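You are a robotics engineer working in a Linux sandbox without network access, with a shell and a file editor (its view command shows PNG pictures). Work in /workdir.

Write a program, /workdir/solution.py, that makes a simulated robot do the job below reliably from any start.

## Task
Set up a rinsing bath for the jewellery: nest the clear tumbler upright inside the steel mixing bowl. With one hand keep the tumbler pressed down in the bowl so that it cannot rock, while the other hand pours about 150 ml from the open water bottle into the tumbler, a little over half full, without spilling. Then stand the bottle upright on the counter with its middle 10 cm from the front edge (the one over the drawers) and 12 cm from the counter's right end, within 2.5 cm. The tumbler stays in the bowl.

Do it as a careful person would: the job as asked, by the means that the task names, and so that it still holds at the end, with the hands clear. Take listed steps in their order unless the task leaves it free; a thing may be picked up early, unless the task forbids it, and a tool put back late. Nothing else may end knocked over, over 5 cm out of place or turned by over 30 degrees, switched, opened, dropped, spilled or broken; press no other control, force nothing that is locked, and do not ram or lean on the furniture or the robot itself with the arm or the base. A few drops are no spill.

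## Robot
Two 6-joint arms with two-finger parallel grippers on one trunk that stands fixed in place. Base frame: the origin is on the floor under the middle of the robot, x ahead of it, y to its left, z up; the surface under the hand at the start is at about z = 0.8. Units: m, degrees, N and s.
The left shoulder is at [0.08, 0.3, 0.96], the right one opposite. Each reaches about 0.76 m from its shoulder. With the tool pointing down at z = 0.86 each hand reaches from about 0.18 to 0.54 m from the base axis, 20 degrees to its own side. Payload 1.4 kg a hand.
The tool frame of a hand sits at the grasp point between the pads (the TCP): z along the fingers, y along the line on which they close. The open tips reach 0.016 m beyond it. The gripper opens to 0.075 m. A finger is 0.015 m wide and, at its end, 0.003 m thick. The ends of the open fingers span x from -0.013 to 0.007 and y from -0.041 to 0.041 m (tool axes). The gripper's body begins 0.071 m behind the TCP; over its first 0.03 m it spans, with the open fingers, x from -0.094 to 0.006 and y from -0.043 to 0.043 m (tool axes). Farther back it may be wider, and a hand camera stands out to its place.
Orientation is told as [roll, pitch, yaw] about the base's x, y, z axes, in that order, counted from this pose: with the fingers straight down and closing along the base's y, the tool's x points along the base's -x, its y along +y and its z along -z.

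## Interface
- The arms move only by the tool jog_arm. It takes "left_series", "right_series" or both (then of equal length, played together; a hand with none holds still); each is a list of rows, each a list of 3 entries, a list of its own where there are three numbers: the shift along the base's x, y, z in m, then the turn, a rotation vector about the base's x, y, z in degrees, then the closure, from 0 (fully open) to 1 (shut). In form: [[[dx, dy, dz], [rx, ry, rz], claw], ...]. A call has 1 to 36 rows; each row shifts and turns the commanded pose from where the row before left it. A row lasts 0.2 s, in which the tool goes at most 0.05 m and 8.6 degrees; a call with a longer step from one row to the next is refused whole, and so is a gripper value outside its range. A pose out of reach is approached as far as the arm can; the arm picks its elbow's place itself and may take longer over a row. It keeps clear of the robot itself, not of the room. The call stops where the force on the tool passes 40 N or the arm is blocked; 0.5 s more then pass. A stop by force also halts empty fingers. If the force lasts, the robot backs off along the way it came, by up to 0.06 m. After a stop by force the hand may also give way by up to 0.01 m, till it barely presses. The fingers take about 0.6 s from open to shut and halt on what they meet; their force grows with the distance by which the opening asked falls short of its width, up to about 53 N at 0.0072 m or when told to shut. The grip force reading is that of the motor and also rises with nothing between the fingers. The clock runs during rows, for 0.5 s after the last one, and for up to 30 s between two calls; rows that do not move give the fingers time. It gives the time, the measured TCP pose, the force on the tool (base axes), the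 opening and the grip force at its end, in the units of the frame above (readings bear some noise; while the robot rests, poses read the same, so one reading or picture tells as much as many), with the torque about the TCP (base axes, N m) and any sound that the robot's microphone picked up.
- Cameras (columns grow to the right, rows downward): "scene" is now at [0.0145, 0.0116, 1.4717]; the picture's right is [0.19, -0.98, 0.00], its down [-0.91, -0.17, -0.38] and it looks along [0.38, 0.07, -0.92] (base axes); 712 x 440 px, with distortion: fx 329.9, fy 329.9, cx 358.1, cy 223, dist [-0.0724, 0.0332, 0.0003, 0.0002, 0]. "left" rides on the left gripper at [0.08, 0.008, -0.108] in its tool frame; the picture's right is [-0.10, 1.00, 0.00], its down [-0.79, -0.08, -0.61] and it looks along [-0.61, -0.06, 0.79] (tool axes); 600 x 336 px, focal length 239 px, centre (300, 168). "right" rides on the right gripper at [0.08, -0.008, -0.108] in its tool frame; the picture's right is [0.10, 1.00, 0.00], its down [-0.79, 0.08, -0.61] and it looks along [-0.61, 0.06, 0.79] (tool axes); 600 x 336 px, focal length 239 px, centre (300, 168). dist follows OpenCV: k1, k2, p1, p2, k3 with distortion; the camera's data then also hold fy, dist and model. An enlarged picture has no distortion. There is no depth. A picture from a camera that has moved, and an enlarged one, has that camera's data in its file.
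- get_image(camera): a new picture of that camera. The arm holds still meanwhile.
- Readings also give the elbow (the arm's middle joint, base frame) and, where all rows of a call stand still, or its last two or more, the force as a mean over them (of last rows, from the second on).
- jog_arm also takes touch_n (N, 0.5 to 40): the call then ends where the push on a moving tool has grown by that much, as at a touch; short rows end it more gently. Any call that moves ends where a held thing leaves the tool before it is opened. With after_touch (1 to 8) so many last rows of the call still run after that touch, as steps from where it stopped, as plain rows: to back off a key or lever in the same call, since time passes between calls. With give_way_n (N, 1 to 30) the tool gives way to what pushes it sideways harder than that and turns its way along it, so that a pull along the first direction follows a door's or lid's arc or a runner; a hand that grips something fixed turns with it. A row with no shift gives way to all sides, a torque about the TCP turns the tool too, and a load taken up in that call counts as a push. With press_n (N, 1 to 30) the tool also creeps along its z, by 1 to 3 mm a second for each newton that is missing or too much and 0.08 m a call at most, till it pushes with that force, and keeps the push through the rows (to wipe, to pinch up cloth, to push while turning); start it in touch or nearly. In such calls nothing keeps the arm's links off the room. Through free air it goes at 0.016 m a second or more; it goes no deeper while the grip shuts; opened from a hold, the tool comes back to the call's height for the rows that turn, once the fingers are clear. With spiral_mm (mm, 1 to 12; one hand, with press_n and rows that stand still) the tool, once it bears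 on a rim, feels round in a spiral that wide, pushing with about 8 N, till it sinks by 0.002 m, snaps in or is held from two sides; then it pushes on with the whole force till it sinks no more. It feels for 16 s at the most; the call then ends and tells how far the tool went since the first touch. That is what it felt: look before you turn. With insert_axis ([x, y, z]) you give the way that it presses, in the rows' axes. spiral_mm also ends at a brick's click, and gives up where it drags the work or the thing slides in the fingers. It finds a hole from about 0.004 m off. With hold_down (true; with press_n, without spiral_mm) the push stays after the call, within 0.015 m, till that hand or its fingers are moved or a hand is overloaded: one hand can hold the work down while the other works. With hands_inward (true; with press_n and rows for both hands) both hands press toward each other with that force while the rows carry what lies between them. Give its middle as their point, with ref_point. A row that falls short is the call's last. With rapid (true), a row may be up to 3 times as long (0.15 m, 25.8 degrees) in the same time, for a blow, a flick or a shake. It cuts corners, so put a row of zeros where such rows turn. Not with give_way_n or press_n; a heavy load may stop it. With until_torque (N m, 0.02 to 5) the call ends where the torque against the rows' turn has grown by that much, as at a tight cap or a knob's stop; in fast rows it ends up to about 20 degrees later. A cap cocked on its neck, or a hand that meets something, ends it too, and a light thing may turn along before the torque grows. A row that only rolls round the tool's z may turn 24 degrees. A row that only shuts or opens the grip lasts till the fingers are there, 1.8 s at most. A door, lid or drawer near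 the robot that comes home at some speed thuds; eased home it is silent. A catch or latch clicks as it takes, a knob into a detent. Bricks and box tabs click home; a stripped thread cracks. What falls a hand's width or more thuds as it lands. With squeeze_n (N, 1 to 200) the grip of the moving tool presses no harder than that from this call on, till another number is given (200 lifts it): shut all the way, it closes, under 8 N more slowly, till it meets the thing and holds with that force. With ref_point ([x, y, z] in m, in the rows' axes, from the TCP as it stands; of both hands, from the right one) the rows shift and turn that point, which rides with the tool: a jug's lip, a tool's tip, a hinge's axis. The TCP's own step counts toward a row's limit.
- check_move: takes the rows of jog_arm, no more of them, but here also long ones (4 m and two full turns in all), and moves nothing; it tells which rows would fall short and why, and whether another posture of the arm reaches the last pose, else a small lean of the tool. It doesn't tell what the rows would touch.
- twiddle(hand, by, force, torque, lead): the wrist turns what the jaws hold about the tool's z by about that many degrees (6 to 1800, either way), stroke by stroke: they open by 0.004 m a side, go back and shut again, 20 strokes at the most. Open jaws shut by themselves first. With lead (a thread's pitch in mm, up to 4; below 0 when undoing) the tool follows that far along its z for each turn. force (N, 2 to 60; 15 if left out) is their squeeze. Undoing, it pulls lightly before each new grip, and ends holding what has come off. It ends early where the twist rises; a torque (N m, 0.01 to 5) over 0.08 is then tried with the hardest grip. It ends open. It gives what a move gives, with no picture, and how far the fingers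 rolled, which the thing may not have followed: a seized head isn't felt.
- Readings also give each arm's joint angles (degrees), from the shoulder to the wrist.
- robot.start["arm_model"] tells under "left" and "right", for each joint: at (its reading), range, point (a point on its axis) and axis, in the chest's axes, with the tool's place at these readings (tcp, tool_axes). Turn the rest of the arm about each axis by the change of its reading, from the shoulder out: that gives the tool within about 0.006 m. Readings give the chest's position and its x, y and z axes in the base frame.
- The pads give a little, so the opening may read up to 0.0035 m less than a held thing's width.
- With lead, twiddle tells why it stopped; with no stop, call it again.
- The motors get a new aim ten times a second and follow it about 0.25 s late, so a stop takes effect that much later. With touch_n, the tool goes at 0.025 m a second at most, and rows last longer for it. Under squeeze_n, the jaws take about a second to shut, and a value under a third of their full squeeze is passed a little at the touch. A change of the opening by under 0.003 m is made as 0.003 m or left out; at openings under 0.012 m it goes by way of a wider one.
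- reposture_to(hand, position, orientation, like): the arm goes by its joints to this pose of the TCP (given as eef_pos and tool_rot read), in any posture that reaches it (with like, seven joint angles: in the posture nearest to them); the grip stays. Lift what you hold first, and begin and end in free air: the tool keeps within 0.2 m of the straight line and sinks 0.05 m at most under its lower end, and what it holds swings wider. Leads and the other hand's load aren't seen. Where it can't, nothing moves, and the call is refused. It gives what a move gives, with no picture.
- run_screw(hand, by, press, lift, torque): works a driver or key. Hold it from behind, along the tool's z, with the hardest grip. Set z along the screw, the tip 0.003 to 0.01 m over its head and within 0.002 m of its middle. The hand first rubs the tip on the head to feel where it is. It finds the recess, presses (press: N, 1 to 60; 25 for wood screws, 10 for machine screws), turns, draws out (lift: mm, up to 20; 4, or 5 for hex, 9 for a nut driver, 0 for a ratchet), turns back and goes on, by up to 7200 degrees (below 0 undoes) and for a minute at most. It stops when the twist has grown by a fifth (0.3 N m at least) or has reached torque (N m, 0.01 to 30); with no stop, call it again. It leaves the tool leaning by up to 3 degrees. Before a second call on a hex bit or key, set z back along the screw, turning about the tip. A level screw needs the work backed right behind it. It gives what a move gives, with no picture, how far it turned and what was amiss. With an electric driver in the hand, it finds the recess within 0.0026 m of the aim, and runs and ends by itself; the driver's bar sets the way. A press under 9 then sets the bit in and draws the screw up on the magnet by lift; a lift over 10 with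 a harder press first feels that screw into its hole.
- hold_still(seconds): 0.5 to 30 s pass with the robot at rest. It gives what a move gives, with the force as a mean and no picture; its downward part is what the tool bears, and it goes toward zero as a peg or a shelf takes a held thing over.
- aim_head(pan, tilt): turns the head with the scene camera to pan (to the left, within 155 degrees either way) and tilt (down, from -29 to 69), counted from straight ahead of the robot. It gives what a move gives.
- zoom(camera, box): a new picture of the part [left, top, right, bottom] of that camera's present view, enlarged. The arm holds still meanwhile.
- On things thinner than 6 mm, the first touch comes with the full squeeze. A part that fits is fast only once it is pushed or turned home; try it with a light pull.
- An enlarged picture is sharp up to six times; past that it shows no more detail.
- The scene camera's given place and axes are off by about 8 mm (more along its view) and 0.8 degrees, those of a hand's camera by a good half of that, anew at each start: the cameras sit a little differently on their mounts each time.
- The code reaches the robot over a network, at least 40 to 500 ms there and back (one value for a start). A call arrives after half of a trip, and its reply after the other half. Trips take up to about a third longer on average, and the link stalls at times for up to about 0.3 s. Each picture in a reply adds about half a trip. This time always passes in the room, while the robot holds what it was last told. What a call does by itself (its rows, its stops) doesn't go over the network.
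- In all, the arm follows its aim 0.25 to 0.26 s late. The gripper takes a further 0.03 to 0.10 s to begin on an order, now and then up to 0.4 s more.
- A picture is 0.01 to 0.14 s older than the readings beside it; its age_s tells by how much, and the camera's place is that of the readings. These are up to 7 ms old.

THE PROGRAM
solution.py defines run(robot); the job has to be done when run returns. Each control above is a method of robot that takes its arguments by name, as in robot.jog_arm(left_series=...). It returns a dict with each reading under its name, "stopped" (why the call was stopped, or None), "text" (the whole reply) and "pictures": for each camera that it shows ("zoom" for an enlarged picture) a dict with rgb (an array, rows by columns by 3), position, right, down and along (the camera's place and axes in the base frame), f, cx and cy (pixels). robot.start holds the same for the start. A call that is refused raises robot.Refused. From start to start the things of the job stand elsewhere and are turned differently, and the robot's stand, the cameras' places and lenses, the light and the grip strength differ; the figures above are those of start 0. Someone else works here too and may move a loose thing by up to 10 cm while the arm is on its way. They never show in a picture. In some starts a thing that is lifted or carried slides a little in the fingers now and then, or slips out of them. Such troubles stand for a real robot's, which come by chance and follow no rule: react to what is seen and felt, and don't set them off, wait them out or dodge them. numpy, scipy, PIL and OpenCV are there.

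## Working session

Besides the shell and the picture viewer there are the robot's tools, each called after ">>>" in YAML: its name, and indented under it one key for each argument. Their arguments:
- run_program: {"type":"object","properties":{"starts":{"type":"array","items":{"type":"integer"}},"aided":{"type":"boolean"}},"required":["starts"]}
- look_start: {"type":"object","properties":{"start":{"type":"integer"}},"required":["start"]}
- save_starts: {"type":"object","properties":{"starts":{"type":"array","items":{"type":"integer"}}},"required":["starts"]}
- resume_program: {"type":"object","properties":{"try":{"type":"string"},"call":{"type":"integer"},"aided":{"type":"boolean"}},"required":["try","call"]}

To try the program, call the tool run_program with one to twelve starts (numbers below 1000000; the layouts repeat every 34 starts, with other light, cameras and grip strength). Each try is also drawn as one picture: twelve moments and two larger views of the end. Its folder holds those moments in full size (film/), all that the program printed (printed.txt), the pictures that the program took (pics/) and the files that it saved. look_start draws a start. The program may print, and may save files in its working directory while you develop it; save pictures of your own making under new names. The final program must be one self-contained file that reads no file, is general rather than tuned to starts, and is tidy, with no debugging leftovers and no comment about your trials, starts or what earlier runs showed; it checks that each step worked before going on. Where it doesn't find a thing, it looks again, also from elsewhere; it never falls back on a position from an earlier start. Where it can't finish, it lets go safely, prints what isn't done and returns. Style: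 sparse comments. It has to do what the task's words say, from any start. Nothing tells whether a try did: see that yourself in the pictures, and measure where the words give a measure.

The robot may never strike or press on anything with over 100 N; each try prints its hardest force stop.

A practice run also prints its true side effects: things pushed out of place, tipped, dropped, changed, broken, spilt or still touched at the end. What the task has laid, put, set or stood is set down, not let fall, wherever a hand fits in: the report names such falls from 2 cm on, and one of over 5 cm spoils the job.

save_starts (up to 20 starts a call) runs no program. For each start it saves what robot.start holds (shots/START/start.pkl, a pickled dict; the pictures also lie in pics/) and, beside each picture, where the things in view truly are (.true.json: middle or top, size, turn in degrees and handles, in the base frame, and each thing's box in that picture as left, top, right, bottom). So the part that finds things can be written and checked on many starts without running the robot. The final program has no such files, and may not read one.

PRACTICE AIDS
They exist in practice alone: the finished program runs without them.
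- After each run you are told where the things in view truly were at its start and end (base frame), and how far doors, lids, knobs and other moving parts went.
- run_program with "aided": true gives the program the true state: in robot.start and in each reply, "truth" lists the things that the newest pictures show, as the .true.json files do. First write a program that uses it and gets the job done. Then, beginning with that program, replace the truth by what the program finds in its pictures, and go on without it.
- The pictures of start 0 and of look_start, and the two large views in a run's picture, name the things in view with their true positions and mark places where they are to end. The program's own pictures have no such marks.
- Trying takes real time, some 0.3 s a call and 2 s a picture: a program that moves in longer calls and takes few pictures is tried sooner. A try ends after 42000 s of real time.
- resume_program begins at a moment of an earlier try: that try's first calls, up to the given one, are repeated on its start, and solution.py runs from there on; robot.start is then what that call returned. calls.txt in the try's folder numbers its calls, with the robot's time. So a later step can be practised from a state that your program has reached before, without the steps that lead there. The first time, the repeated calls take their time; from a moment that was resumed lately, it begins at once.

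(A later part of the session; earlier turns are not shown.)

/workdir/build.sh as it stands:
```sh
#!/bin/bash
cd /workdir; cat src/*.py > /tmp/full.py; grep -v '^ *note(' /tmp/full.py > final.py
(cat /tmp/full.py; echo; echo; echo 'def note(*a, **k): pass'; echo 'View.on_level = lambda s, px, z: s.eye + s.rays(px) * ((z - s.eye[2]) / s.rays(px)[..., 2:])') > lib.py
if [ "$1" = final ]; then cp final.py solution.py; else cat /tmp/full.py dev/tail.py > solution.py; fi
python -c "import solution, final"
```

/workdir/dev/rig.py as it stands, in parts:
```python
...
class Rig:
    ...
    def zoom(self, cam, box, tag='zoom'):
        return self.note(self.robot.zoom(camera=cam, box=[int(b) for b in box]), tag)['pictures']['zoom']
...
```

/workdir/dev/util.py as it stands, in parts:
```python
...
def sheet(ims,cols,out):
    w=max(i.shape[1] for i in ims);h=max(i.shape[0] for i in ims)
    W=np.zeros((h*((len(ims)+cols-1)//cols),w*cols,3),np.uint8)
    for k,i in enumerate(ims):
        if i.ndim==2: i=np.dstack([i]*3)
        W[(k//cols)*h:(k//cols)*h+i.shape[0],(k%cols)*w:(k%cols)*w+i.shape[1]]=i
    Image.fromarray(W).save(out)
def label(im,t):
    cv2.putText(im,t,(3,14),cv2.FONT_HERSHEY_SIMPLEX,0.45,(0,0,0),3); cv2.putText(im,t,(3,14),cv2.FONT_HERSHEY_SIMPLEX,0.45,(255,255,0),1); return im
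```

>>> run_program:
  starts: [2040,2043,2046,2047,2049,2051,2053,2057,2060,2064,2069,2072]

```text
start 2040: the program ran to its end; ended at 1082 s after 413 calls; force stops 0; side effects: none; picture: runs/022_start2040/film.png
truly, at the start (base frame, m): tumbler middle [0.43, 0.18, 0.846], turned 58.0 degrees; wash bowl top [0.425, 0.018, 0.804], turned -91.0 degrees; water bottle middle [0.373, -0.2, 0.906], turned -85.0 degrees; counter packing end top [0.49, -0.03, 0.8], turned -90.0 degrees; lid middle [0.56, -0.25, 0.806], turned -90.0 degrees; ring box lid middle [0.669, -0.362, 0.84], turned to -0.0 degrees (shut 0.0, open 100.0); wash bowl middle [0.425, 0.018, 0.835], turned -91.0 degrees; ring box middle [0.67, -0.362, 0.818], turned -90.0 degrees; receipt pad middle [0.665, 0.38, 0.802], turned -90.0 degrees; top right drawer middle [0.541, 0.431, 0.667], slid to 0.0 (shut 0.0, open 0.36); long gift box lid middle [0.672, -0.195, 0.879], turned to -0.0 degrees (shut 0.0, open 100.0); long gift box middle [0.672, -0.195, 0.837], turned -90.0 degrees; ink pad middle [0.669, 0.505, 0.806], turned -90.0 degrees; clear key middle [0.647, 0.056, 0.815], slid to -0.0 (shut 0.0, open 0.002); counter scale middle [0.735, 0.195, 0.809], turned -90.0 degrees; rubber stamp middle [0.75, 0.385, 0.839], turned -90.0 degrees
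truly, at the end (base frame, m): tumbler middle [0.421, 0.02, 0.85], turned 30.0 degrees; wash bowl top [0.424, 0.018, 0.804], turned -91.0 degrees; water bottle middle [0.451, -0.281, 0.906], turned -112.0 degrees; counter packing end top [0.49, -0.03, 0.8], turned -90.0 degrees; wash bowl middle [0.424, 0.018, 0.835], turned -91.0 degrees; lid middle [0.56, -0.25, 0.806], turned -90.0 degrees; counter scale tare button middle [0.649, 0.14, 0.819], slid to -0.0 (shut 0.0, open 0.002)
truly, parts that move: ring box lid turns from 0 (shut) to 100 (open) degrees: -0 at the start, -0 to -0 on the way, -0 at the end; top right drawer slides from 0 (shut) to 360 (open) mm: 0 at the start, 0 to 0 on the way, 0 at the end; long gift box lid turns from 0 (shut) to 100 (open) degrees: -0 at the start, -0 to -0 on the way, -0 at the end; clear key slides from 0 (shut) to 2 (open) mm: -0 at the start, -0 to -0 on the way, -0 at the end; plus key slides from 0 (shut) to 2 (open) mm: -0 at the start, -0 to -0 on the way, -0 at the end; minus key slides from 0 (shut) to 2 (open) mm: -0 at the start, -0 to -0 on the way, -0 at the end; equals key slides from 0 (shut) to 2 (open) mm: -0 at the start, -0 to -0 on the way, -0 at the end; 3 key slides from 0 (shut) to 2 (open) mm: -0 at the start, -0 to -0 on the way, -0 at the end
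the bottle has slid too far in the fingers; trying again
the bottle did not come up; trying again
the bottle did not come up; trying again
the tumbler is not where it was seen; trying again
Done. The tumbler holds about 156 ml.

start 2043: the program ran to its end; ended at 409 s after 195 calls; force stops 0; side effects: none; picture: runs/022_start2043/film.png
truly, at the start (base frame, m): tumbler middle [0.575, 0.205, 0.846], turned -44.0 degrees; water bottle middle [0.443, -0.146, 0.906], turned -44.0 degrees; lid middle [0.61, -0.25, 0.806], turned -90.0 degrees; wash bowl middle [0.546, 0.032, 0.835], turned -90.0 degrees; top right drawer middle [0.591, 0.431, 0.667], slid to 0.0 (shut 0.0, open 0.36); ring box lid middle [0.719, -0.362, 0.84], turned to -0.0 degrees (shut 0.0, open 100.0); ring box middle [0.72, -0.362, 0.818], turned -90.0 degrees; receipt pad middle [0.715, 0.38, 0.802], turned -90.0 degrees; long gift box lid middle [0.722, -0.195, 0.879], turned to -0.0 degrees (shut 0.0, open 100.0); long gift box middle [0.722, -0.195, 0.837], turned -90.0 degrees; counter scale tare button middle [0.699, 0.14, 0.819], slid to -0.0 (shut 0.0, open 0.002); ink pad middle [0.719, 0.505, 0.806], turned -90.0 degrees; clear key middle [0.697, 0.057, 0.815], slid to -0.0 (shut 0.0, open 0.002); plus key middle [0.697, -0.036, 0.815], slid to -0.0 (shut 0.0, open 0.002); counter scale middle [0.785, 0.195, 0.809], turned -90.0 degrees; 0 key middle [0.697, 0.026, 0.815], slid to -0.0 (shut 0.0, open 0.002)
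truly, at the end (base frame, m): tumbler middle [0.546, 0.032, 0.85], turned -66.0 degrees; water bottle middle [0.501, -0.28, 0.906], turned -78.0 degrees; counter packing end top [0.54, -0.03, 0.8], turned -90.0 degrees; wash bowl middle [0.546, 0.032, 0.835], turned -90.0 degrees; lid middle [0.61, -0.25, 0.806], turned -90.0 degrees
truly, parts that move: top right drawer slides from 0 (shut) to 360 (open) mm: 0 at the start, 0 to 0 on the way, 0 at the end; ring box lid turns from 0 (shut) to 100 (open) degrees: -0 at the start, -0 to -0 on the way, -0 at the end; long gift box lid turns from 0 (shut) to 100 (open) degrees: -0 at the start, -0 to -0 on the way, -0 at the end; counter scale tare button slides from 0 (shut) to 2 (open) mm: -0 at the start, -0 to -0 on the way, -0 at the end; clear key slides from 0 (shut) to 2 (open) mm: -0 at the start, -0 to -0 on the way, -0 at the end; plus key slides from 0 (shut) to 2 (open) mm: -0 at the start, -0 to -0 on the way, -0 at the end; 0 key slides from 0 (shut) to 2 (open) mm: -0 at the start, -0 to -0 on the way, -0 at the end; equals key slides from 0 (shut) to 2 (open) mm: -0 at the start, -0 to -0 on the way, -0 at the end
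the tumbler is not where it was seen; trying again
Done. The tumbler holds about 145 ml.

start 2046: the program ran to its end; ended at 904 s after 402 calls; force stops 0; side effects: none; picture: runs/022_start2046/film.png
truly, at the start (base frame, m): tumbler middle [0.452, 0.27, 0.846], turned 80.0 degrees; wash bowl top [0.511, 0.031, 0.804], turned -164.0 degrees; water bottle middle [0.472, -0.168, 0.906], turned -125.0 degrees; counter packing end top [0.54, 0.02, 0.8], turned -90.0 degrees; lid middle [0.61, -0.2, 0.806], turned -90.0 degrees; ring box lid middle [0.719, -0.312, 0.84], turned to -0.0 degrees (shut 0.0, open 100.0); ring box middle [0.72, -0.312, 0.818], turned -90.0 degrees; wash bowl middle [0.511, 0.031, 0.835], turned -164.0 degrees; long gift box lid middle [0.722, -0.145, 0.879], turned to -0.0 degrees (shut 0.0, open 100.0); long gift box middle [0.722, -0.145, 0.837], turned -90.0 degrees; top right drawer middle [0.591, 0.481, 0.667], slid to 0.0 (shut 0.0, open 0.36); counter scale tare button middle [0.699, 0.19, 0.819], slid to -0.0 (shut 0.0, open 0.002); plus key middle [0.697, 0.014, 0.815], slid to -0.0 (shut 0.0, open 0.002); receipt pad middle [0.715, 0.43, 0.802], turned -90.0 degrees; empty tape core middle [0.835, -0.295, 0.823], turned -90.0 degrees; clear key middle [0.697, 0.107, 0.815], slid to -0.0 (shut 0.0, open 0.002)
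truly, at the end (base frame, m): tumbler middle [0.511, 0.027, 0.85], turned 55.0 degrees; wash bowl top [0.511, 0.031, 0.804], turned -164.0 degrees; water bottle middle [0.491, -0.232, 0.906], turned -129.0 degrees; wash bowl middle [0.511, 0.031, 0.835], turned -164.0 degrees; lid middle [0.61, -0.2, 0.806], turned -90.0 degrees
truly, parts that move: ring box lid turns from 0 (shut) to 100 (open) degrees: -0 at the start, -0 to -0 on the way, -0 at the end; long gift box lid turns from 0 (shut) to 100 (open) degrees: -0 at the start, -0 to -0 on the way, -0 at the end; top right drawer slides from 0 (shut) to 360 (open) mm: 0 at the start, 0 to 0 on the way, 0 at the end; counter scale tare button slides from 0 (shut) to 2 (open) mm: -0 at the start, -0 to -0 on the way, -0 at the end; plus key slides from 0 (shut) to 2 (open) mm: -0 at the start, -0 to -0 on the way, -0 at the end; clear key slides from 0 (shut) to 2 (open) mm: -0 at the start, -0 to -0 on the way, -0 at the end; 0 key slides from 0 (shut) to 2 (open) mm: -0 at the start, -0 to -0 on the way, -0 at the end; equals key slides from 0 (shut) to 2 (open) mm: -0 at the start, -0 to -0 on the way, -0 at the end
Done. The tumbler holds about 178 ml.

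start 2047: the program ran to its end; ended at 437 s after 204 calls; force stops 0; side effects: none; picture: runs/022_start2047/film.png
truly, at the start (base frame, m): tumbler middle [0.515, 0.298, 0.846], turned 55.0 degrees; wash bowl top [0.54, 0.044, 0.804], turned -135.0 degrees; water bottle middle [0.538, -0.251, 0.906], turned 12.0 degrees; counter packing end top [0.59, 0.02, 0.8], turned -90.0 degrees; lid middle [0.66, -0.2, 0.806], turned -90.0 degrees; ring box lid middle [0.769, -0.312, 0.84], turned to -0.0 degrees (shut 0.0, open 100.0); wash bowl middle [0.54, 0.044, 0.835], turned -135.0 degrees; long gift box lid middle [0.772, -0.145, 0.879], turned to -0.0 degrees (shut 0.0, open 100.0); long gift box middle [0.772, -0.145, 0.837], turned -90.0 degrees; top right drawer middle [0.641, 0.481, 0.667], slid to 0.0 (shut 0.0, open 0.36)
truly, at the end (base frame, m): tumbler middle [0.539, 0.045, 0.85], turned 38.0 degrees; water bottle middle [0.545, -0.228, 0.906], turned 23.0 degrees; counter packing end top [0.59, 0.02, 0.8], turned -90.0 degrees; wash bowl middle [0.541, 0.043, 0.835], turned -135.0 degrees
truly, parts that move: ring box lid turns from 0 (shut) to 100 (open) degrees: -0 at the start, -0 to -0 on the way, -0 at the end; long gift box lid turns from 0 (shut) to 100 (open) degrees: -0 at the start, -0 to -0 on the way, -0 at the end; top right drawer slides from 0 (shut) to 360 (open) mm: 0 at the start, 0 to 0 on the way, 0 at the end; counter scale tare button slides from 0 (shut) to 2 (open) mm: -0 at the start, -0 to -0 on the way, -0 at the end; clear key slides from 0 (shut) to 2 (open) mm: -0 at the start, -0 to -0 on the way, -0 at the end; 0 key slides from 0 (shut) to 2 (open) mm: -0 at the start, -0 to -0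 on the way, -0 at the end; equals key slides from 0 (shut) to 2 (open) mm: -0 at the start, -0 to -0 on the way, -0 at the end; 1 key slides from 0 (shut) to 2 (open) mm: -0 at the start, -0 to -0 on the way, -0 at the end
Done. The tumbler holds about 151 ml.

start 2049: the program ran to its end; ended at 1036 s after 473 calls; force stops 0; side effects: none; picture: runs/022_start2049/film.png
truly, at the start (base frame, m): tumbler middle [0.592, 0.301, 0.846], turned -159.0 degrees; wash bowl top [0.54, -0.076, 0.804], turned -28.0 degrees; water bottle middle [0.517, -0.257, 0.906], turned 160.0 degrees; counter packing end top [0.59, -0.03, 0.8], turned -90.0 degrees; wash bowl middle [0.54, -0.076, 0.835], turned -28.0 degrees; top right drawer middle [0.641, 0.431, 0.667], slid to 0.0 (shut 0.0, open 0.36); lid middle [0.66, -0.25, 0.806], turned -90.0 degrees; receipt pad middle [0.765, 0.38, 0.802], turned -90.0 degrees; counter scale tare button middle [0.749, 0.14, 0.819], slid to -0.0 (shut 0.0, open 0.002); clear key middle [0.747, 0.057, 0.815], slid to -0.0 (shut 0.0, open 0.002); ink pad middle [0.769, 0.505, 0.806], turned -90.0 degrees; 0 key middle [0.747, 0.026, 0.815], slid to -0.0 (shut 0.0, open 0.002)
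truly, at the end (base frame, m): tumbler middle [0.54, -0.076, 0.85], turned 159.0 degrees; water bottle middle [0.542, -0.283, 0.906], turned 167.0 degrees; counter packing end top [0.59, -0.03, 0.8], turned -90.0 degrees; wash bowl middle [0.542, -0.078, 0.835], turned -29.0 degrees
truly, parts that move: top right drawer slides from 0 (shut) to 360 (open) mm: 0 at the start, 0 to 0 on the way, 0 at the end; counter scale tare button slides from 0 (shut) to 2 (open) mm: -0 at the start, -0 to -0 on the way, -0 at the end; clear key slides from 0 (shut) to 2 (open) mm: -0 at the start, -0 to -0 on the way, -0 at the end; 0 key slides from 0 (shut) to 2 (open) mm: -0 at the start, -0 to -0 on the way, -0 at the end; 1 key slides from 0 (shut) to 2 (open) mm: -0 at the start, -0 to -0 on the way, -0 at the end; equals key slides from 0 (shut) to 2 (open) mm: -0 at the start, -0 to -0 on the way, -0 at the end; 2 key slides from 0 (shut) to 2 (open) mm: -0 at the start, -0 to -0 on the way, -0 at the end; plus key slides from 0 (shut) to 2 (open) mm: -0 at the start, -0 to -0 on the way, -0 at the end
the bottle has slid too far in the fingers; trying again
the bottle's mouth could not be lined up with the tumbler; trying again
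the bottle has slid too far in the fingers; trying again
the bottle's mouth could not be lined up with the tumbler; trying again
the bottle did not come up; trying again
Done. The tumbler holds about 141 ml.

start 2051: the program ran to its end; ended at 451 s after 214 calls; force stops 0; side effects: none; picture: runs/022_start2051/film.png
truly, at the start (base frame, m): tumbler middle [0.658, 0.233, 0.846], turned -28.0 degrees; wash bowl top [0.562, 0.024, 0.804], turned 85.0 degrees; water bottle middle [0.502, -0.204, 0.906], turned 61.0 degrees; counter packing end top [0.59, -0.03, 0.8], turned -90.0 degrees; lid middle [0.66, -0.25, 0.806], turned -90.0 degrees; wash bowl middle [0.562, 0.024, 0.835], turned 85.0 degrees; top right drawer middle [0.641, 0.431, 0.667], slid to 0.0 (shut 0.0, open 0.36); ring box lid middle [0.769, -0.362, 0.84], turned to -0.0 degrees (shut 0.0, open 100.0); ring box middle [0.77, -0.362, 0.818], turned -90.0 degrees; receipt pad middle [0.765, 0.38, 0.802], turned -90.0 degrees; long gift box lid middle [0.772, -0.195, 0.879], turned to -0.0 degrees (shut 0.0, open 100.0); counter scale tare button middle [0.749, 0.14, 0.819], slid to -0.0 (shut 0.0, open 0.002); long gift box middle [0.772, -0.195, 0.837], turned -90.0 degrees; ink pad middle [0.769, 0.505, 0.806], turned -90.0 degrees; clear key middle [0.747, 0.057, 0.815], slid to -0.0 (shut 0.0, open 0.002); plus key middle [0.747, -0.036, 0.815], slid to -0.0 (shut 0.0, open 0.002)
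truly, at the end (base frame, m): tumbler middle [0.559, 0.025, 0.85], turned -54.0 degrees; water bottle middle [0.544, -0.279, 0.906], turned 50.0 degrees; counter packing end top [0.59, -0.03, 0.8], turned -90.0 degrees; wash bowl middle [0.562, 0.024, 0.835], turned 85.0 degrees
truly, parts that move: top right drawer slides from 0 (shut) to 360 (open) mm: 0 at the start, 0 to 0 on the way, 0 at the end; ring box lid turns from 0 (shut) to 100 (open) degrees: -0 at the start, -0 to -0 on the way, -0 at the end; long gift box lid turns from 0 (shut) to 100 (open) degrees: -0 at the start, -0 to -0 on the way, -0 at the end; counter scale tare button slides from 0 (shut) to 2 (open) mm: -0 at the start, -0 to -0 on the way, -0 at the end; clear key slides from 0 (shut) to 2 (open) mm: -0 at the start, -0 to -0 on the way, -0 at the end; plus key slides from 0 (shut) to 2 (open) mm: -0 at the start, -0 to -0 on the way, -0 at the end; 0 key slides from 0 (shut) to 2 (open) mm: -0 at the start, -0 to -0 on the way, -0 at the end; 1 key slides from 0 (shut) to 2 (open) mm: -0 at the start, -0 to -0 on the way, -0 at the end
Done. The tumbler holds about 162 ml.

start 2053: the program ran to its end; ended at 838 s after 406 calls; force stops 0; side effects: none; picture: runs/022_start2053/film.png
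truly, at the start (base frame, m): tumbler middle [0.515, 0.286, 0.846], turned 73.0 degrees; wash bowl top [0.521, -0.029, 0.804], turned 80.0 degrees; water bottle middle [0.453, -0.265, 0.906], turned -77.0 degrees; counter packing end top [0.54, -0.03, 0.8], turned -90.0 degrees; lid middle [0.61, -0.25, 0.806], turned -90.0 degrees; wash bowl middle [0.521, -0.029, 0.835], turned 80.0 degrees; top right drawer middle [0.591, 0.431, 0.667], slid to 0.0 (shut 0.0, open 0.36); ring box lid middle [0.719, -0.362, 0.84], turned to -0.0 degrees (shut 0.0, open 100.0); ink pad middle [0.719, 0.505, 0.806], turned -90.0 degrees; ring box middle [0.72, -0.362, 0.818], turned -90.0 degrees; long gift box lid middle [0.722, -0.195, 0.879], turned to -0.0 degrees (shut 0.0, open 100.0); tiny bell earring middle [0.71, 0.688, 0.815], turned 28.0 degrees; long gift box middle [0.722, -0.195, 0.837], turned -90.0 degrees; medium bell charm middle [0.735, 0.648, 0.813], turned 150.0 degrees; receipt pad middle [0.715, 0.38, 0.802], turned -90.0 degrees; beaded bangle middle [0.741, 0.651, 0.808], turned 53.0 degrees
truly, at the end (base frame, m): tumbler middle [0.518, -0.027, 0.85], turned 36.0 degrees; water bottle middle [0.503, -0.283, 0.906], turned -120.0 degrees; wash bowl middle [0.521, -0.029, 0.835], turned 79.0 degrees; lid middle [0.61, -0.25, 0.806], turned -90.0 degrees
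truly, parts that move: top right drawer slides from 0 (shut) to 360 (open) mm: 0 at the start, 0 to 0 on the way, 0 at the end; ring box lid turns from 0 (shut) to 100 (open) degrees: -0 at the start, -0 to -0 on the way, -0 at the end; long gift box lid turns from 0 (shut) to 100 (open) degrees: -0 at the start, -0 to -0 on the way, -0 at the end; counter scale tare button slides from 0 (shut) to 2 (open) mm: -0 at the start, -0 to -0 on the way, -0 at the end; clear key slides from 0 (shut) to 2 (open) mm: -0 at the start, -0 to -0 on the way, -0 at the end; 0 key slides from 0 (shut) to 2 (open) mm: -0 at the start, -0 to -0 on the way, -0 at the end; 1 key slides from 0 (shut) to 2 (open) mm: -0 at the start, -0 to -0 on the way, -0 at the end; equals key slides from 0 (shut) to 2 (open) mm: -0 at the start, -0 to -0 on the way, -0 at the end
the bottle has slid too far in the fingers; trying again
the bottle did not come up; trying again
the bottle did not come up; trying again
the bottle did not come up; trying again
Done. The tumbler holds about 147 ml.

start 2057: the program ran to its end; ended at 414 s after 191 calls; force stops 0; side effects: none; picture: runs/022_start2057/film.png
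truly, at the start (base frame, m): tumbler middle [0.482, 0.223, 0.846], turned -166.0 degrees; wash bowl top [0.434, -0.087, 0.804], turned 22.0 degrees; water bottle middle [0.487, -0.286, 0.906], turned -160.0 degrees; counter packing end top [0.49, -0.03, 0.8], turned -90.0 degrees; wash bowl middle [0.434, -0.087, 0.835], turned 22.0 degrees; lid middle [0.56, -0.25, 0.806], turned -90.0 degrees; receipt pad middle [0.665, 0.38, 0.802], turned -90.0 degrees; top right drawer middle [0.541, 0.431, 0.667], slid to 0.0 (shut 0.0, open 0.36); counter scale tare button middle [0.649, 0.14, 0.819], slid to -0.0 (shut 0.0, open 0.002); ink pad middle [0.669, 0.505, 0.806], turned -90.0 degrees; clear key middle [0.647, 0.056, 0.815], slid to -0.0 (shut 0.0, open 0.002); counter scale middle [0.735, 0.195, 0.809], turned -90.0 degrees; rubber stamp middle [0.75, 0.385, 0.839], turned -90.0 degrees; ring box lid middle [0.669, -0.362, 0.84], turned to -0.0 degrees (shut 0.0, open 100.0); ring box middle [0.67, -0.362, 0.818], turned -90.0 degrees; 1 key middle [0.677, 0.056, 0.815], slid to -0.0 (shut 0.0, open 0.002)
truly, at the end (base frame, m): tumbler middle [0.433, -0.085, 0.85], turned 156.0 degrees; wash bowl top [0.434, -0.087, 0.804], turned 22.0 degrees; water bottle middle [0.448, -0.279, 0.906], turned -134.0 degrees; wash bowl middle [0.434, -0.087, 0.835], turned 22.0 degrees; lid middle [0.56, -0.25, 0.806], turned -90.0 degrees; counter scale tare button middle [0.649, 0.14, 0.819], slid to -0.0 (shut 0.0, open 0.002)
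truly, parts that move: top right drawer slides from 0 (shut) to 360 (open) mm: 0 at the start, 0 to 0 on the way, 0 at the end; counter scale tare button slides from 0 (shut) to 2 (open) mm: -0 at the start, -0 to -0 on the way, -0 at the end; clear key slides from 0 (shut) to 2 (open) mm: -0 at the start, -0 to -0 on the way, -0 at the end; ring box lid turns from 0 (shut) to 100 (open) degrees: -0 at the start, -0 to -0 on the way, -0 at the end; 1 key slides from 0 (shut) to 2 (open) mm: -0 at the start, -0 to -0 on the way, -0 at the end; long gift box lid turns from 0 (shut) to 100 (open) degrees: -0 at the start, -0 to -0 on the way, -0 at the end; plus key slides from 0 (shut) to 2 (open) mm: -0 at the start, -0 to -0 on the way, -0 at the end; 0 key slides from 0 (shut) to 2 (open) mm: -0 at the start, -0 to -0 on the way, -0 at the end
Done. The tumbler holds about 148 ml.

start 2060: the program ran to its end; ended at 738 s after 338 calls; force stops 0; side effects: tumbler tipped; picture: runs/022_start2060/film.png
truly, at the start (base frame, m): tumbler middle [0.583, 0.274, 0.846], turned 144.0 degrees; wash bowl top [0.584, 0.008, 0.804], turned 25.0 degrees; water bottle middle [0.517, -0.232, 0.906], turned 118.0 degrees; counter packing end top [0.59, -0.03, 0.8], turned -90.0 degrees; wash bowl middle [0.584, 0.008, 0.835], turned 25.0 degrees; top right drawer middle [0.641, 0.431, 0.667], slid to 0.0 (shut 0.0, open 0.36); lid middle [0.66, -0.25, 0.806], turned -90.0 degrees; receipt pad middle [0.765, 0.38, 0.802], turned -90.0 degrees; counter scale tare button middle [0.749, 0.14, 0.819], slid to -0.0 (shut 0.0, open 0.002); clear key middle [0.747, 0.056, 0.815], slid to -0.0 (shut 0.0, open 0.002); ink pad middle [0.769, 0.505, 0.806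], turned -90.0 degrees; 0 key middle [0.747, 0.025, 0.815], slid to -0.0 (shut 0.0, open 0.002)
truly, at the end (base frame, m): tumbler middle [0.629, 0.409, 0.838], turned 163.0 degrees; wash bowl top [0.584, 0.008, 0.804], turned 25.0 degrees; water bottle middle [0.517, -0.232, 0.906], turned 118.0 degrees; counter packing end top [0.59, -0.03, 0.8], turned -90.0 degrees; wash bowl middle [0.584, 0.008, 0.835], turned 25.0 degrees
truly, parts that move: top right drawer slides from 0 (shut) to 360 (open) mm: 0 at the start, 0 to 0 on the way, 0 at the end; counter scale tare button slides from 0 (shut) to 2 (open) mm: -0 at the start, -0 to -0 on the way, -0 at the end; clear key slides from 0 (shut) to 2 (open) mm: -0 at the start, -0 to -0 on the way, -0 at the end; 0 key slides from 0 (shut) to 2 (open) mm: -0 at the start, -0 to -0 on the way, -0 at the end; 1 key slides from 0 (shut) to 2 (open) mm: -0 at the start, -0 to -0 on the way, -0 at the end; equals key slides from 0 (shut) to 2 (open) mm: -0 at the start, -0 to -0 on the way, -0 at the end; 2 key slides from 0 (shut) to 2 (open) mm: -0 at the start, -0 to -0 on the way, -0 at the end; plus key slides from 0 (shut) to 2 (open) mm: -0 at the start, -0 to -0 on the way, -0 at the end
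the left hand was stopped: stopped in row 7 (left hand): the held thing left the tool; the commanded pose is now the measured one; trying again
the tumbler is not to be seen; trying again
the tumbler is not to be seen; trying again
the tumbler is not to be seen; trying again
the tumbler is not to be seen; trying again
the tumbler is not to be seen; trying again
the tumbler is not to be seen; trying again
the tumbler is not to be seen; trying again
the tumbler is not to be seen; trying again
the tumbler is not to be seen; trying again
the tumbler is not to be seen; trying again
the tumbler is not to be seen; trying again
the tumbler is not to be seen; trying again
the tumbler is not to be seen; trying again
the tumbler is not to be seen; trying again
the tumbler is not to be seen; trying again
the tumbler is not to be seen; trying again
the tumbler is not where it was seen; trying again
the tumbler is not to be seen; trying again
Gave up: the tumbler is not to be seen. Not done: nesting the tumbler in the bowl and holding it down; pouring 150 ml into the tumbler; standing the bottle at its place; checking that the tumbler stays in the bowl.

start 2064: the program ran to its end; ended at 449 s after 197 calls; force stops 0; side effects: none; picture: runs/022_start2064/film.png
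truly, at the start (base frame, m): tumbler middle [0.386, 0.196, 0.846], turned 164.0 degrees; wash bowl top [0.415, -0.014, 0.804], turned 85.0 degrees; water bottle middle [0.45, -0.299, 0.906], turned -150.0 degrees; counter packing end top [0.49, -0.03, 0.8], turned -90.0 degrees; lid middle [0.56, -0.25, 0.806], turned -90.0 degrees; receipt pad middle [0.665, 0.38, 0.802], turned -90.0 degrees; top right drawer middle [0.541, 0.431, 0.667], slid to 0.0 (shut 0.0, open 0.36); counter scale tare button middle [0.649, 0.14, 0.819], slid to -0.0 (shut 0.0, open 0.002); wash bowl middle [0.415, -0.014, 0.835], turned 85.0 degrees; ink pad middle [0.669, 0.505, 0.806], turned -90.0 degrees; clear key middle [0.647, 0.056, 0.815], slid to -0.0 (shut 0.0, open 0.002); counter scale middle [0.735, 0.195, 0.809], turned -90.0 degrees; rubber stamp middle [0.75, 0.385, 0.839], turned -90.0 degrees; ring box lid middle [0.669, -0.362, 0.84], turned to -0.0 degrees (shut 0.0, open 100.0); ring box middle [0.67, -0.362, 0.818], turned -90.0 degrees; 1 key middle [0.677, 0.056, 0.815], slid to -0.0 (shut 0.0, open 0.002)
truly, at the end (base frame, m): tumbler middle [0.414, -0.011, 0.85], turned 156.0 degrees; wash bowl top [0.415, -0.014, 0.804], turned 85.0 degrees; water bottle middle [0.454, -0.282, 0.906], turned -152.0 degrees; counter packing end top [0.49, -0.03, 0.8], turned -90.0 degrees; wash bowl middle [0.415, -0.014, 0.835], turned 85.0 degrees; lid middle [0.56, -0.25, 0.806], turned -90.0 degrees; counter scale tare button middle [0.649, 0.14, 0.819], slid to -0.0 (shut 0.0, open 0.002)
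truly, parts that move: top right drawer slides from 0 (shut) to 360 (open) mm: 0 at the start, 0 to 0 on the way, 0 at the end; counter scale tare button slides from 0 (shut) to 2 (open) mm: -0 at the start, -0 to -0 on the way, -0 at the end; clear key slides from 0 (shut) to 2 (open) mm: -0 at the start, -0 to -0 on the way, -0 at the end; ring box lid turns from 0 (shut) to 100 (open) degrees: -0 at the start, -0 to -0 on the way, -0 at the end; 1 key slides from 0 (shut) to 2 (open) mm: -0 at the start, -0 to -0 on the way, -0 at the end; long gift box lid turns from 0 (shut) to 100 (open) degrees: -0 at the start, -0 to -0 on the way, -0 at the end; plus key slides from 0 (shut) to 2 (open) mm: -0 at the start, -0 to -0 on the way, -0 at the end; 0 key slides from 0 (shut) to 2 (open) mm: -0 at the start, -0 to -0 on the way, -0 at the end
Done. The tumbler holds about 159 ml.

start 2069: the program ran to its end; ended at 787 s after 370 calls; force stops 0; side effects: none; picture: runs/022_start2069/film.png
truly, at the start (base frame, m): tumbler middle [0.626, 0.223, 0.846], turned 11.0 degrees; wash bowl top [0.541, 0.05, 0.804], turned 95.0 degrees; water bottle middle [0.545, -0.238, 0.906], turned 70.0 degrees; counter packing end top [0.59, 0.02, 0.8], turned -90.0 degrees; lid middle [0.66, -0.2, 0.806], turned -90.0 degrees; wash bowl middle [0.541, 0.05, 0.835], turned 95.0 degrees; counter scale tare button middle [0.749, 0.19, 0.819], slid to -0.0 (shut 0.0, open 0.002); ring box lid middle [0.769, -0.312, 0.84], turned to -0.0 degrees (shut 0.0, open 100.0); top right drawer middle [0.641, 0.481, 0.667], slid to 0.0 (shut 0.0, open 0.36); ring box middle [0.77, -0.312, 0.818], turned -90.0 degrees; receipt pad middle [0.765, 0.43, 0.802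], turned -90.0 degrees; long gift box lid middle [0.772, -0.145, 0.879], turned to -0.0 degrees (shut 0.0, open 100.0); clear key middle [0.747, 0.106, 0.815], slid to -0.0 (shut 0.0, open 0.002); long gift box middle [0.772, -0.145, 0.837], turned -90.0 degrees; 0 key middle [0.747, 0.075, 0.815], slid to -0.0 (shut 0.0, open 0.002); 1 key middle [0.777, 0.106, 0.815], slid to -0.0 (shut 0.0, open 0.002)
truly, at the end (base frame, m): tumbler middle [0.541, 0.05, 0.85], turned 13.0 degrees; water bottle middle [0.544, -0.233, 0.906], turned 86.0 degrees; counter packing end top [0.59, 0.02, 0.8], turned -90.0 degrees; wash bowl middle [0.541, 0.049, 0.835], turned 95.0 degrees
truly, parts that move: counter scale tare button slides from 0 (shut) to 2 (open) mm: -0 at the start, -0 to -0 on the way, -0 at the end; ring box lid turns from 0 (shut) to 100 (open) degrees: -0 at the start, -0 to -0 on the way, -0 at the end; top right drawer slides from 0 (shut) to 360 (open) mm: 0 at the start, 0 to 0 on the way, 0 at the end; long gift box lid turns from 0 (shut) to 100 (open) degrees: -0 at the start, -0 to -0 on the way, -0 at the end; clear key slides from 0 (shut) to 2 (open) mm: -0 at the start, -0 to -0 on the way, -0 at the end; 0 key slides from 0 (shut) to 2 (open) mm: -0 at the start, -0 to -0 on the way, -0 at the end; 1 key slides from 0 (shut) to 2 (open) mm: -0 at the start, -0 to -0 on the way, -0 at the end; equals key slides from 0 (shut) to 2 (open) mm: -0 at the start, -0 to -0 on the way, -0 at the end
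the bottle has slid too far in the fingers; trying again
the bottle has slid too far in the fingers; trying again
the bottle did not come up; trying again
the bottle did not come up; trying again
Done. The tumbler holds about 151 ml.

start 2072: the program ran to its end; ended at 645 s after 284 calls; force stops 0; side effects: none; picture: runs/022_start2072/film.png
truly, at the start (base frame, m): tumbler middle [0.458, 0.15, 0.846], turned -61.0 degrees; wash bowl top [0.484, -0.03, 0.804], turned 80.0 degrees; water bottle middle [0.493, -0.192, 0.906], turned 8.0 degrees; counter packing end top [0.49, -0.08, 0.8], turned -90.0 degrees; lid middle [0.56, -0.3, 0.806], turned -90.0 degrees; top right drawer middle [0.541, 0.381, 0.667], slid to 0.0 (shut 0.0, open 0.36); long gift box lid middle [0.672, -0.245, 0.879], turned to -0.0 degrees (shut 0.0, open 100.0); receipt pad middle [0.665, 0.33, 0.802], turned -90.0 degrees; long gift box middle [0.672, -0.245, 0.837], turned -90.0 degrees; wash bowl middle [0.484, -0.03, 0.835], turned 80.0 degrees; ring box lid middle [0.669, -0.412, 0.84], turned to -0.0 degrees (shut 0.0, open 100.0); ring box middle [0.67, -0.412, 0.818], turned -90.0 degrees; ink pad middle [0.669, 0.455, 0.806], turned -90.0 degrees; counter scale tare button middle [0.649, 0.09, 0.819], slid to -0.0 (shut 0.0, open 0.002); plus key middle [0.647, -0.086, 0.815], slid to -0.0 (shut 0.0, open 0.002); equals key middle [0.647, -0.055, 0.815], slid to -0.0 (shut 0.0, open 0.002)
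truly, at the end (base frame, m): tumbler middle [0.481, -0.031, 0.85], turned -76.0 degrees; water bottle middle [0.451, -0.329, 0.906], turned 6.0 degrees; counter packing end top [0.49, -0.08, 0.8], turned -90.0 degrees; lid middle [0.56, -0.3, 0.806], turned -90.0 degrees; wash bowl middle [0.484, -0.031, 0.835], turned 80.0 degrees
truly, parts that move: top right drawer slides from 0 (shut) to 360 (open) mm: 0 at the start, 0 to 0 on the way, 0 at the end; long gift box lid turns from 0 (shut) to 100 (open) degrees: -0 at the start, -0 to -0 on the way, -0 at the end; ring box lid turns from 0 (shut) to 100 (open) degrees: -0 at the start, -0 to -0 on the way, -0 at the end; counter scale tare button slides from 0 (shut) to 2 (open) mm: -0 at the start, -0 to -0 on the way, -0 at the end; plus key slides from 0 (shut) to 2 (open) mm: -0 at the start, -0 to -0 on the way, -0 at the end; equals key slides from 0 (shut) to 2 (open) mm: -0 at the start, -0 to -0 on the way, -0 at the end; minus key slides from 0 (shut) to 2 (open) mm: -0 at the start, -0 to -0 on the way, -0 at the end; 3 key slides from 0 (shut) to 2 (open) mm: -0 at the start, -0 to -0 on the way, -0 at the end
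the bottle has slid too far in the fingers; trying again
Done. The tumbler holds about 148 ml.
```

```bash
cd /workdir; sed -n 1,45p runs/022_start2060/calls.txt; ls runs/022_start2060/pics | head -40 | tr '\n' ' '; ls runs/022_start2060/film
```

```text
1 0.2 s get_image
2 0.7 s get_image
3 4.8 s jog_arm
4 8.9 s jog_arm
5 12.1 s jog_arm
6 12.4 s get_image
7 15.9 s jog_arm
8 16.1 s get_image
9 19.6 s jog_arm
10 19.9 s get_image
11 23.9 s jog_arm
12 24.2 s get_image
13 31.3 s jog_arm
14 31.6 s get_image
15 36.8 s jog_arm
16 38.4 s jog_arm
17 39.8 s jog_arm
18 40.1 s get_image
19 41.7 s jog_arm
20 43.9 s jog_arm
21 45.4 s jog_arm
22 46.8 s jog_arm
23 48.2 s jog_arm
24 51.3 s jog_arm
25 53.9 s jog_arm
26 56.4 s jog_arm
27 58.0 s jog_arm
28 59.6 s jog_arm
29 61.4 s jog_arm
30 63.8 s jog_arm
31 64.1 s get_image
32 68.9 s jog_arm
33 69.2 s get_image
34 72.0 s jog_arm
35 74.2 s jog_arm
36 74.6 s get_image
37 76.9 s jog_arm
38 80.2 s jog_arm
39 80.4 s get_image
40 83.0 s jog_arm
41 87.3 s jog_arm
42 87.6 s get_image
43 90.5 s jog_arm
44 92.9 s jog_arm
45 93.2 s get_image
000_left.json 000_left.png 000_right.json 000_right.png 000_scene.json 000_scene.png 001_left.json 001_left.png 002_right.json 002_right.png 007_left.json 007_left.png 010_left.json 010_left.png 012_right.json 012_right.png 015_right.json 015_right.png 018_left.json 018_left.png 023_left.json 023_left.png 040_right.json 040_right.png 043_left.json 043_left.png 047_left.json 047_left.png 051_left.json 051_left.png 055_left.json 055_left.png 059_left.json 059_left.png 061_right.json 061_right.png 064_left.json 064_left.png 066_left.json 066_left.png 00_0s.png
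01_31s.png
02_69s.png
03_93s.png
04_121s.png
05_175s.png
06_223s.png
07_315s.png
08_395s.png
09_494s.png
10_686s.png
11_738s.png
```

View /workdir/runs/022_start2060/film.png

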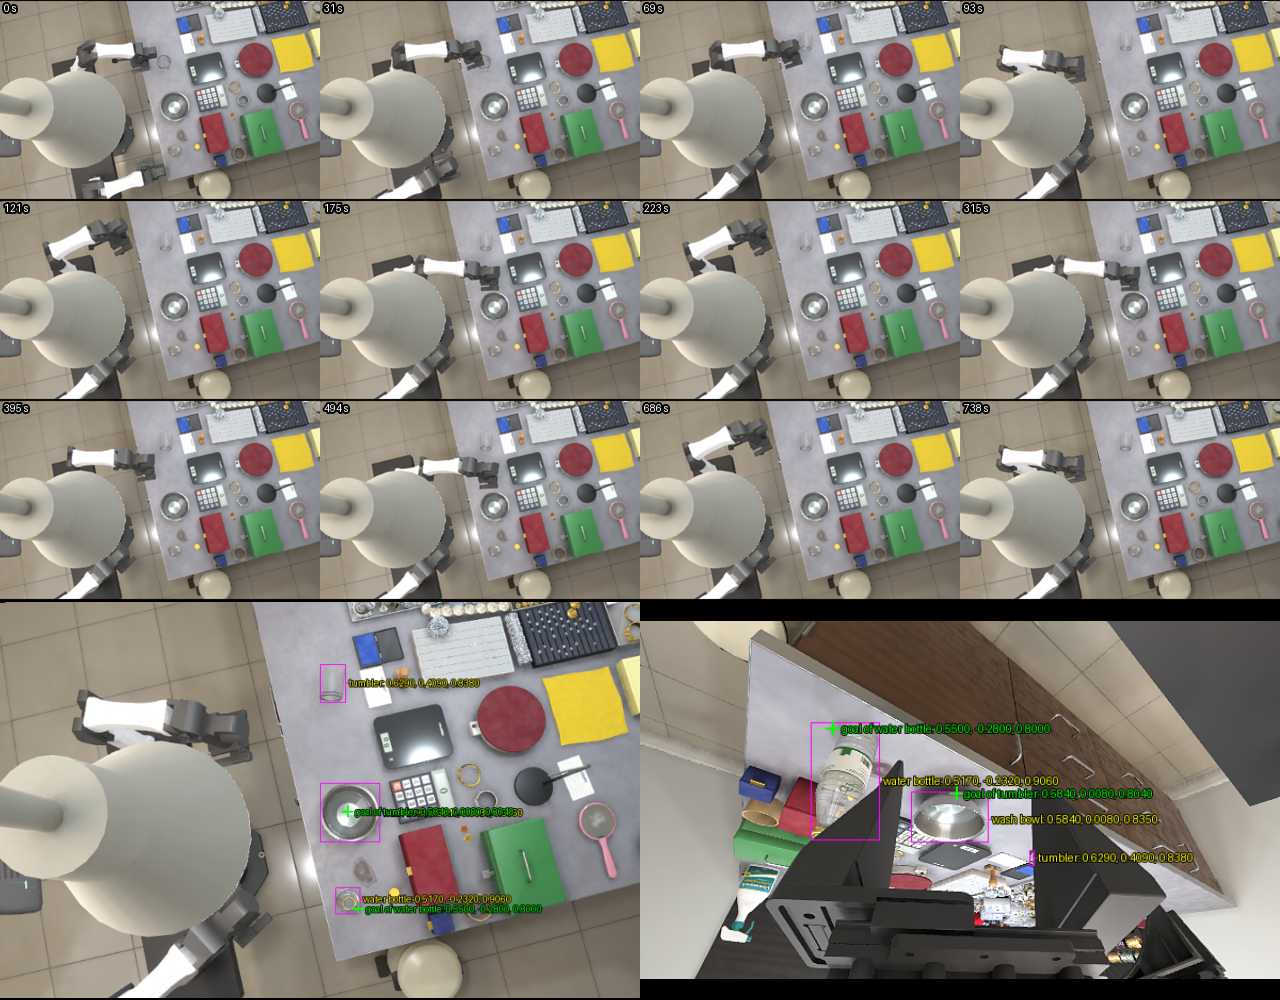

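```bash
cd /workdir; grep -n "zoom\|hold_still" runs/022_start2046/calls.txt | tr '\n' ';'; echo; ls runs/022_start2046/pics/*zoom.png | tr '\n' ' '; python - <<'EOF'
import sys,glob,json; sys.path[:0]=['/workdir/dev','/workdir']
import cv2,numpy as np
from util import *
ims=[]
for f in sorted(glob.glob('runs/022_start2046/pics/*zoom.png')):
    im=cv2.imread(f)[::-1,::-1,::-1].copy(); ims.append(label(cv2.resize(im,None,fx=.75,fy=.75),f.split('/')[-1]))
sheet(ims,4,'/workdir/view/a.png')
EOF
```

```text
88:88 183.4 s zoom;91:91 185.1 s zoom;97:97 203.9 s hold_still;117:117 256.4 s zoom;123:123 275.7 s hold_still;158:158 359.7 s zoom;199:199 445.2 s zoom;202:202 447.0 s zoom;208:208 466.3 s hold_still;245:245 552.5 s zoom;289:289 641.4 s zoom;292:292 643.2 s zoom;298:298 662.5 s hold_still;318:318 715.4 s zoom;324:324 735.0 s hold_still;359:359 818.1 s zoom;400:400 896.2 s zoom;
runs/022_start2046/pics/113_zoom.png runs/022_start2046/pics/116_zoom.png runs/022_start2046/pics/147_zoom.png runs/022_start2046/pics/194_zoom.png runs/022_start2046/pics/239_zoom.png runs/022_start2046/pics/242_zoom.png runs/022_start2046/pics/289_zoom.png runs/022_start2046/pics/336_zoom.png runs/022_start2046/pics/339_zoom.png runs/022_start2046/pics/367_zoom.png runs/022_start2046/pics/410_zoom.png runs/022_start2046/pics/453_zoom.png 
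```

View /workdir/view/a.png

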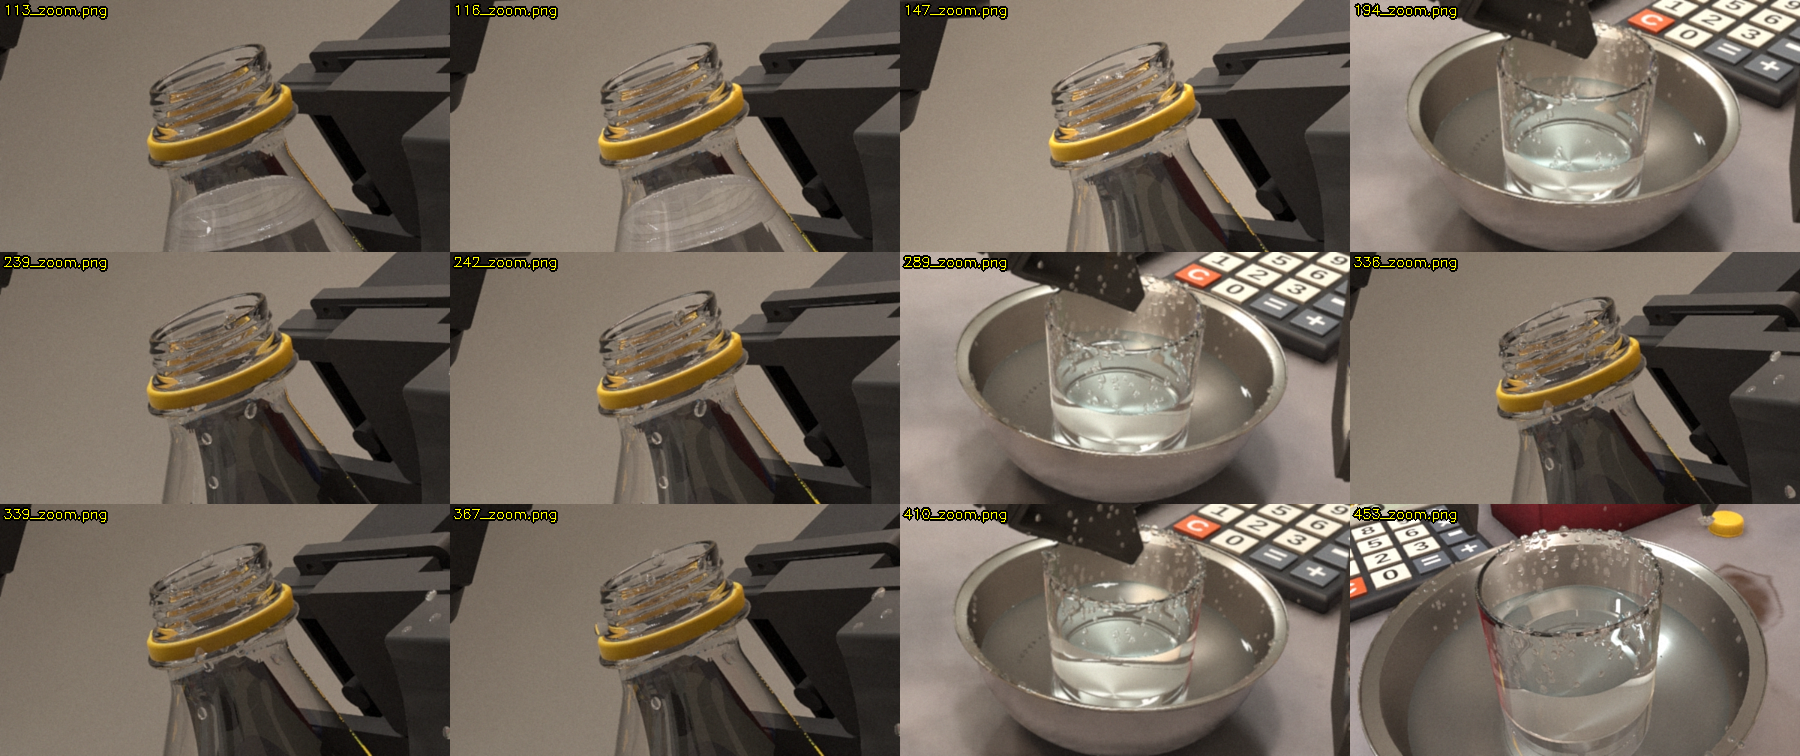

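```bash
cd /workdir; cp solution.py final_022.py; rm -rf src_v7; cp -r src src_v7; ./build.sh; tail -3 solution.py | cut -c1-80
```

```text
    try: _run(_Proxy(robot))
    except Exception: _notes.append(traceback.format_exc()); print(traceback.for
    finally: pickle.dump(_log, open('log.pkl', 'wb')); open('notes.txt', 'w').wr
```

>>> run_program:
  starts: [2046]

```text
start 2046: the program ran to its end; ended at 455 s after 207 calls; force stops 0; side effects: none; picture: runs/023_start2046/film.png
truly, at the start (base frame, m): tumbler middle [0.452, 0.27, 0.846], turned 80.0 degrees; wash bowl top [0.511, 0.031, 0.804], turned -164.0 degrees; water bottle middle [0.472, -0.168, 0.906], turned -125.0 degrees; counter packing end top [0.54, 0.02, 0.8], turned -90.0 degrees; lid middle [0.61, -0.2, 0.806], turned -90.0 degrees; ring box lid middle [0.719, -0.312, 0.84], turned to -0.0 degrees (shut 0.0, open 100.0); ring box middle [0.72, -0.312, 0.818], turned -90.0 degrees; wash bowl middle [0.511, 0.031, 0.835], turned -164.0 degrees; long gift box lid middle [0.722, -0.145, 0.879], turned to -0.0 degrees (shut 0.0, open 100.0); long gift box middle [0.722, -0.145, 0.837], turned -90.0 degrees; top right drawer middle [0.591, 0.481, 0.667], slid to 0.0 (shut 0.0, open 0.36); counter scale tare button middle [0.699, 0.19, 0.819], slid to -0.0 (shut 0.0, open 0.002); plus key middle [0.697, 0.014, 0.815], slid to -0.0 (shut 0.0, open 0.002); receipt pad middle [0.715, 0.43, 0.802], turned -90.0 degrees; empty tape core middle [0.835, -0.295, 0.823], turned -90.0 degrees; clear key middle [0.697, 0.107, 0.815], slid to -0.0 (shut 0.0, open 0.002)
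truly, at the end (base frame, m): tumbler middle [0.51, 0.03, 0.85], turned 48.0 degrees; water bottle middle [0.496, -0.233, 0.906], turned -132.0 degrees; wash bowl middle [0.511, 0.031, 0.835], turned -164.0 degrees; lid middle [0.61, -0.2, 0.806], turned -90.0 degrees
truly, parts that move: ring box lid turns from 0 (shut) to 100 (open) degrees: -0 at the start, -0 to -0 on the way, -0 at the end; long gift box lid turns from 0 (shut) to 100 (open) degrees: -0 at the start, -0 to -0 on the way, -0 at the end; top right drawer slides from 0 (shut) to 360 (open) mm: 0 at the start, 0 to 0 on the way, 0 at the end; counter scale tare button slides from 0 (shut) to 2 (open) mm: -0 at the start, -0 to -0 on the way, -0 at the end; plus key slides from 0 (shut) to 2 (open) mm: -0 at the start, -0 to -0 on the way, -0 at the end; clear key slides from 0 (shut) to 2 (open) mm: -0 at the start, -0 to -0 on the way, -0 at the end; 0 key slides from 0 (shut) to 2 (open) mm: -0 at the start, -0 to -0 on the way, -0 at the end; equals key slides from 0 (shut) to 2 (open) mm: -0 at the start, -0 to -0 on the way, -0 at the end
Done. The tumbler holds about 140 ml.
```

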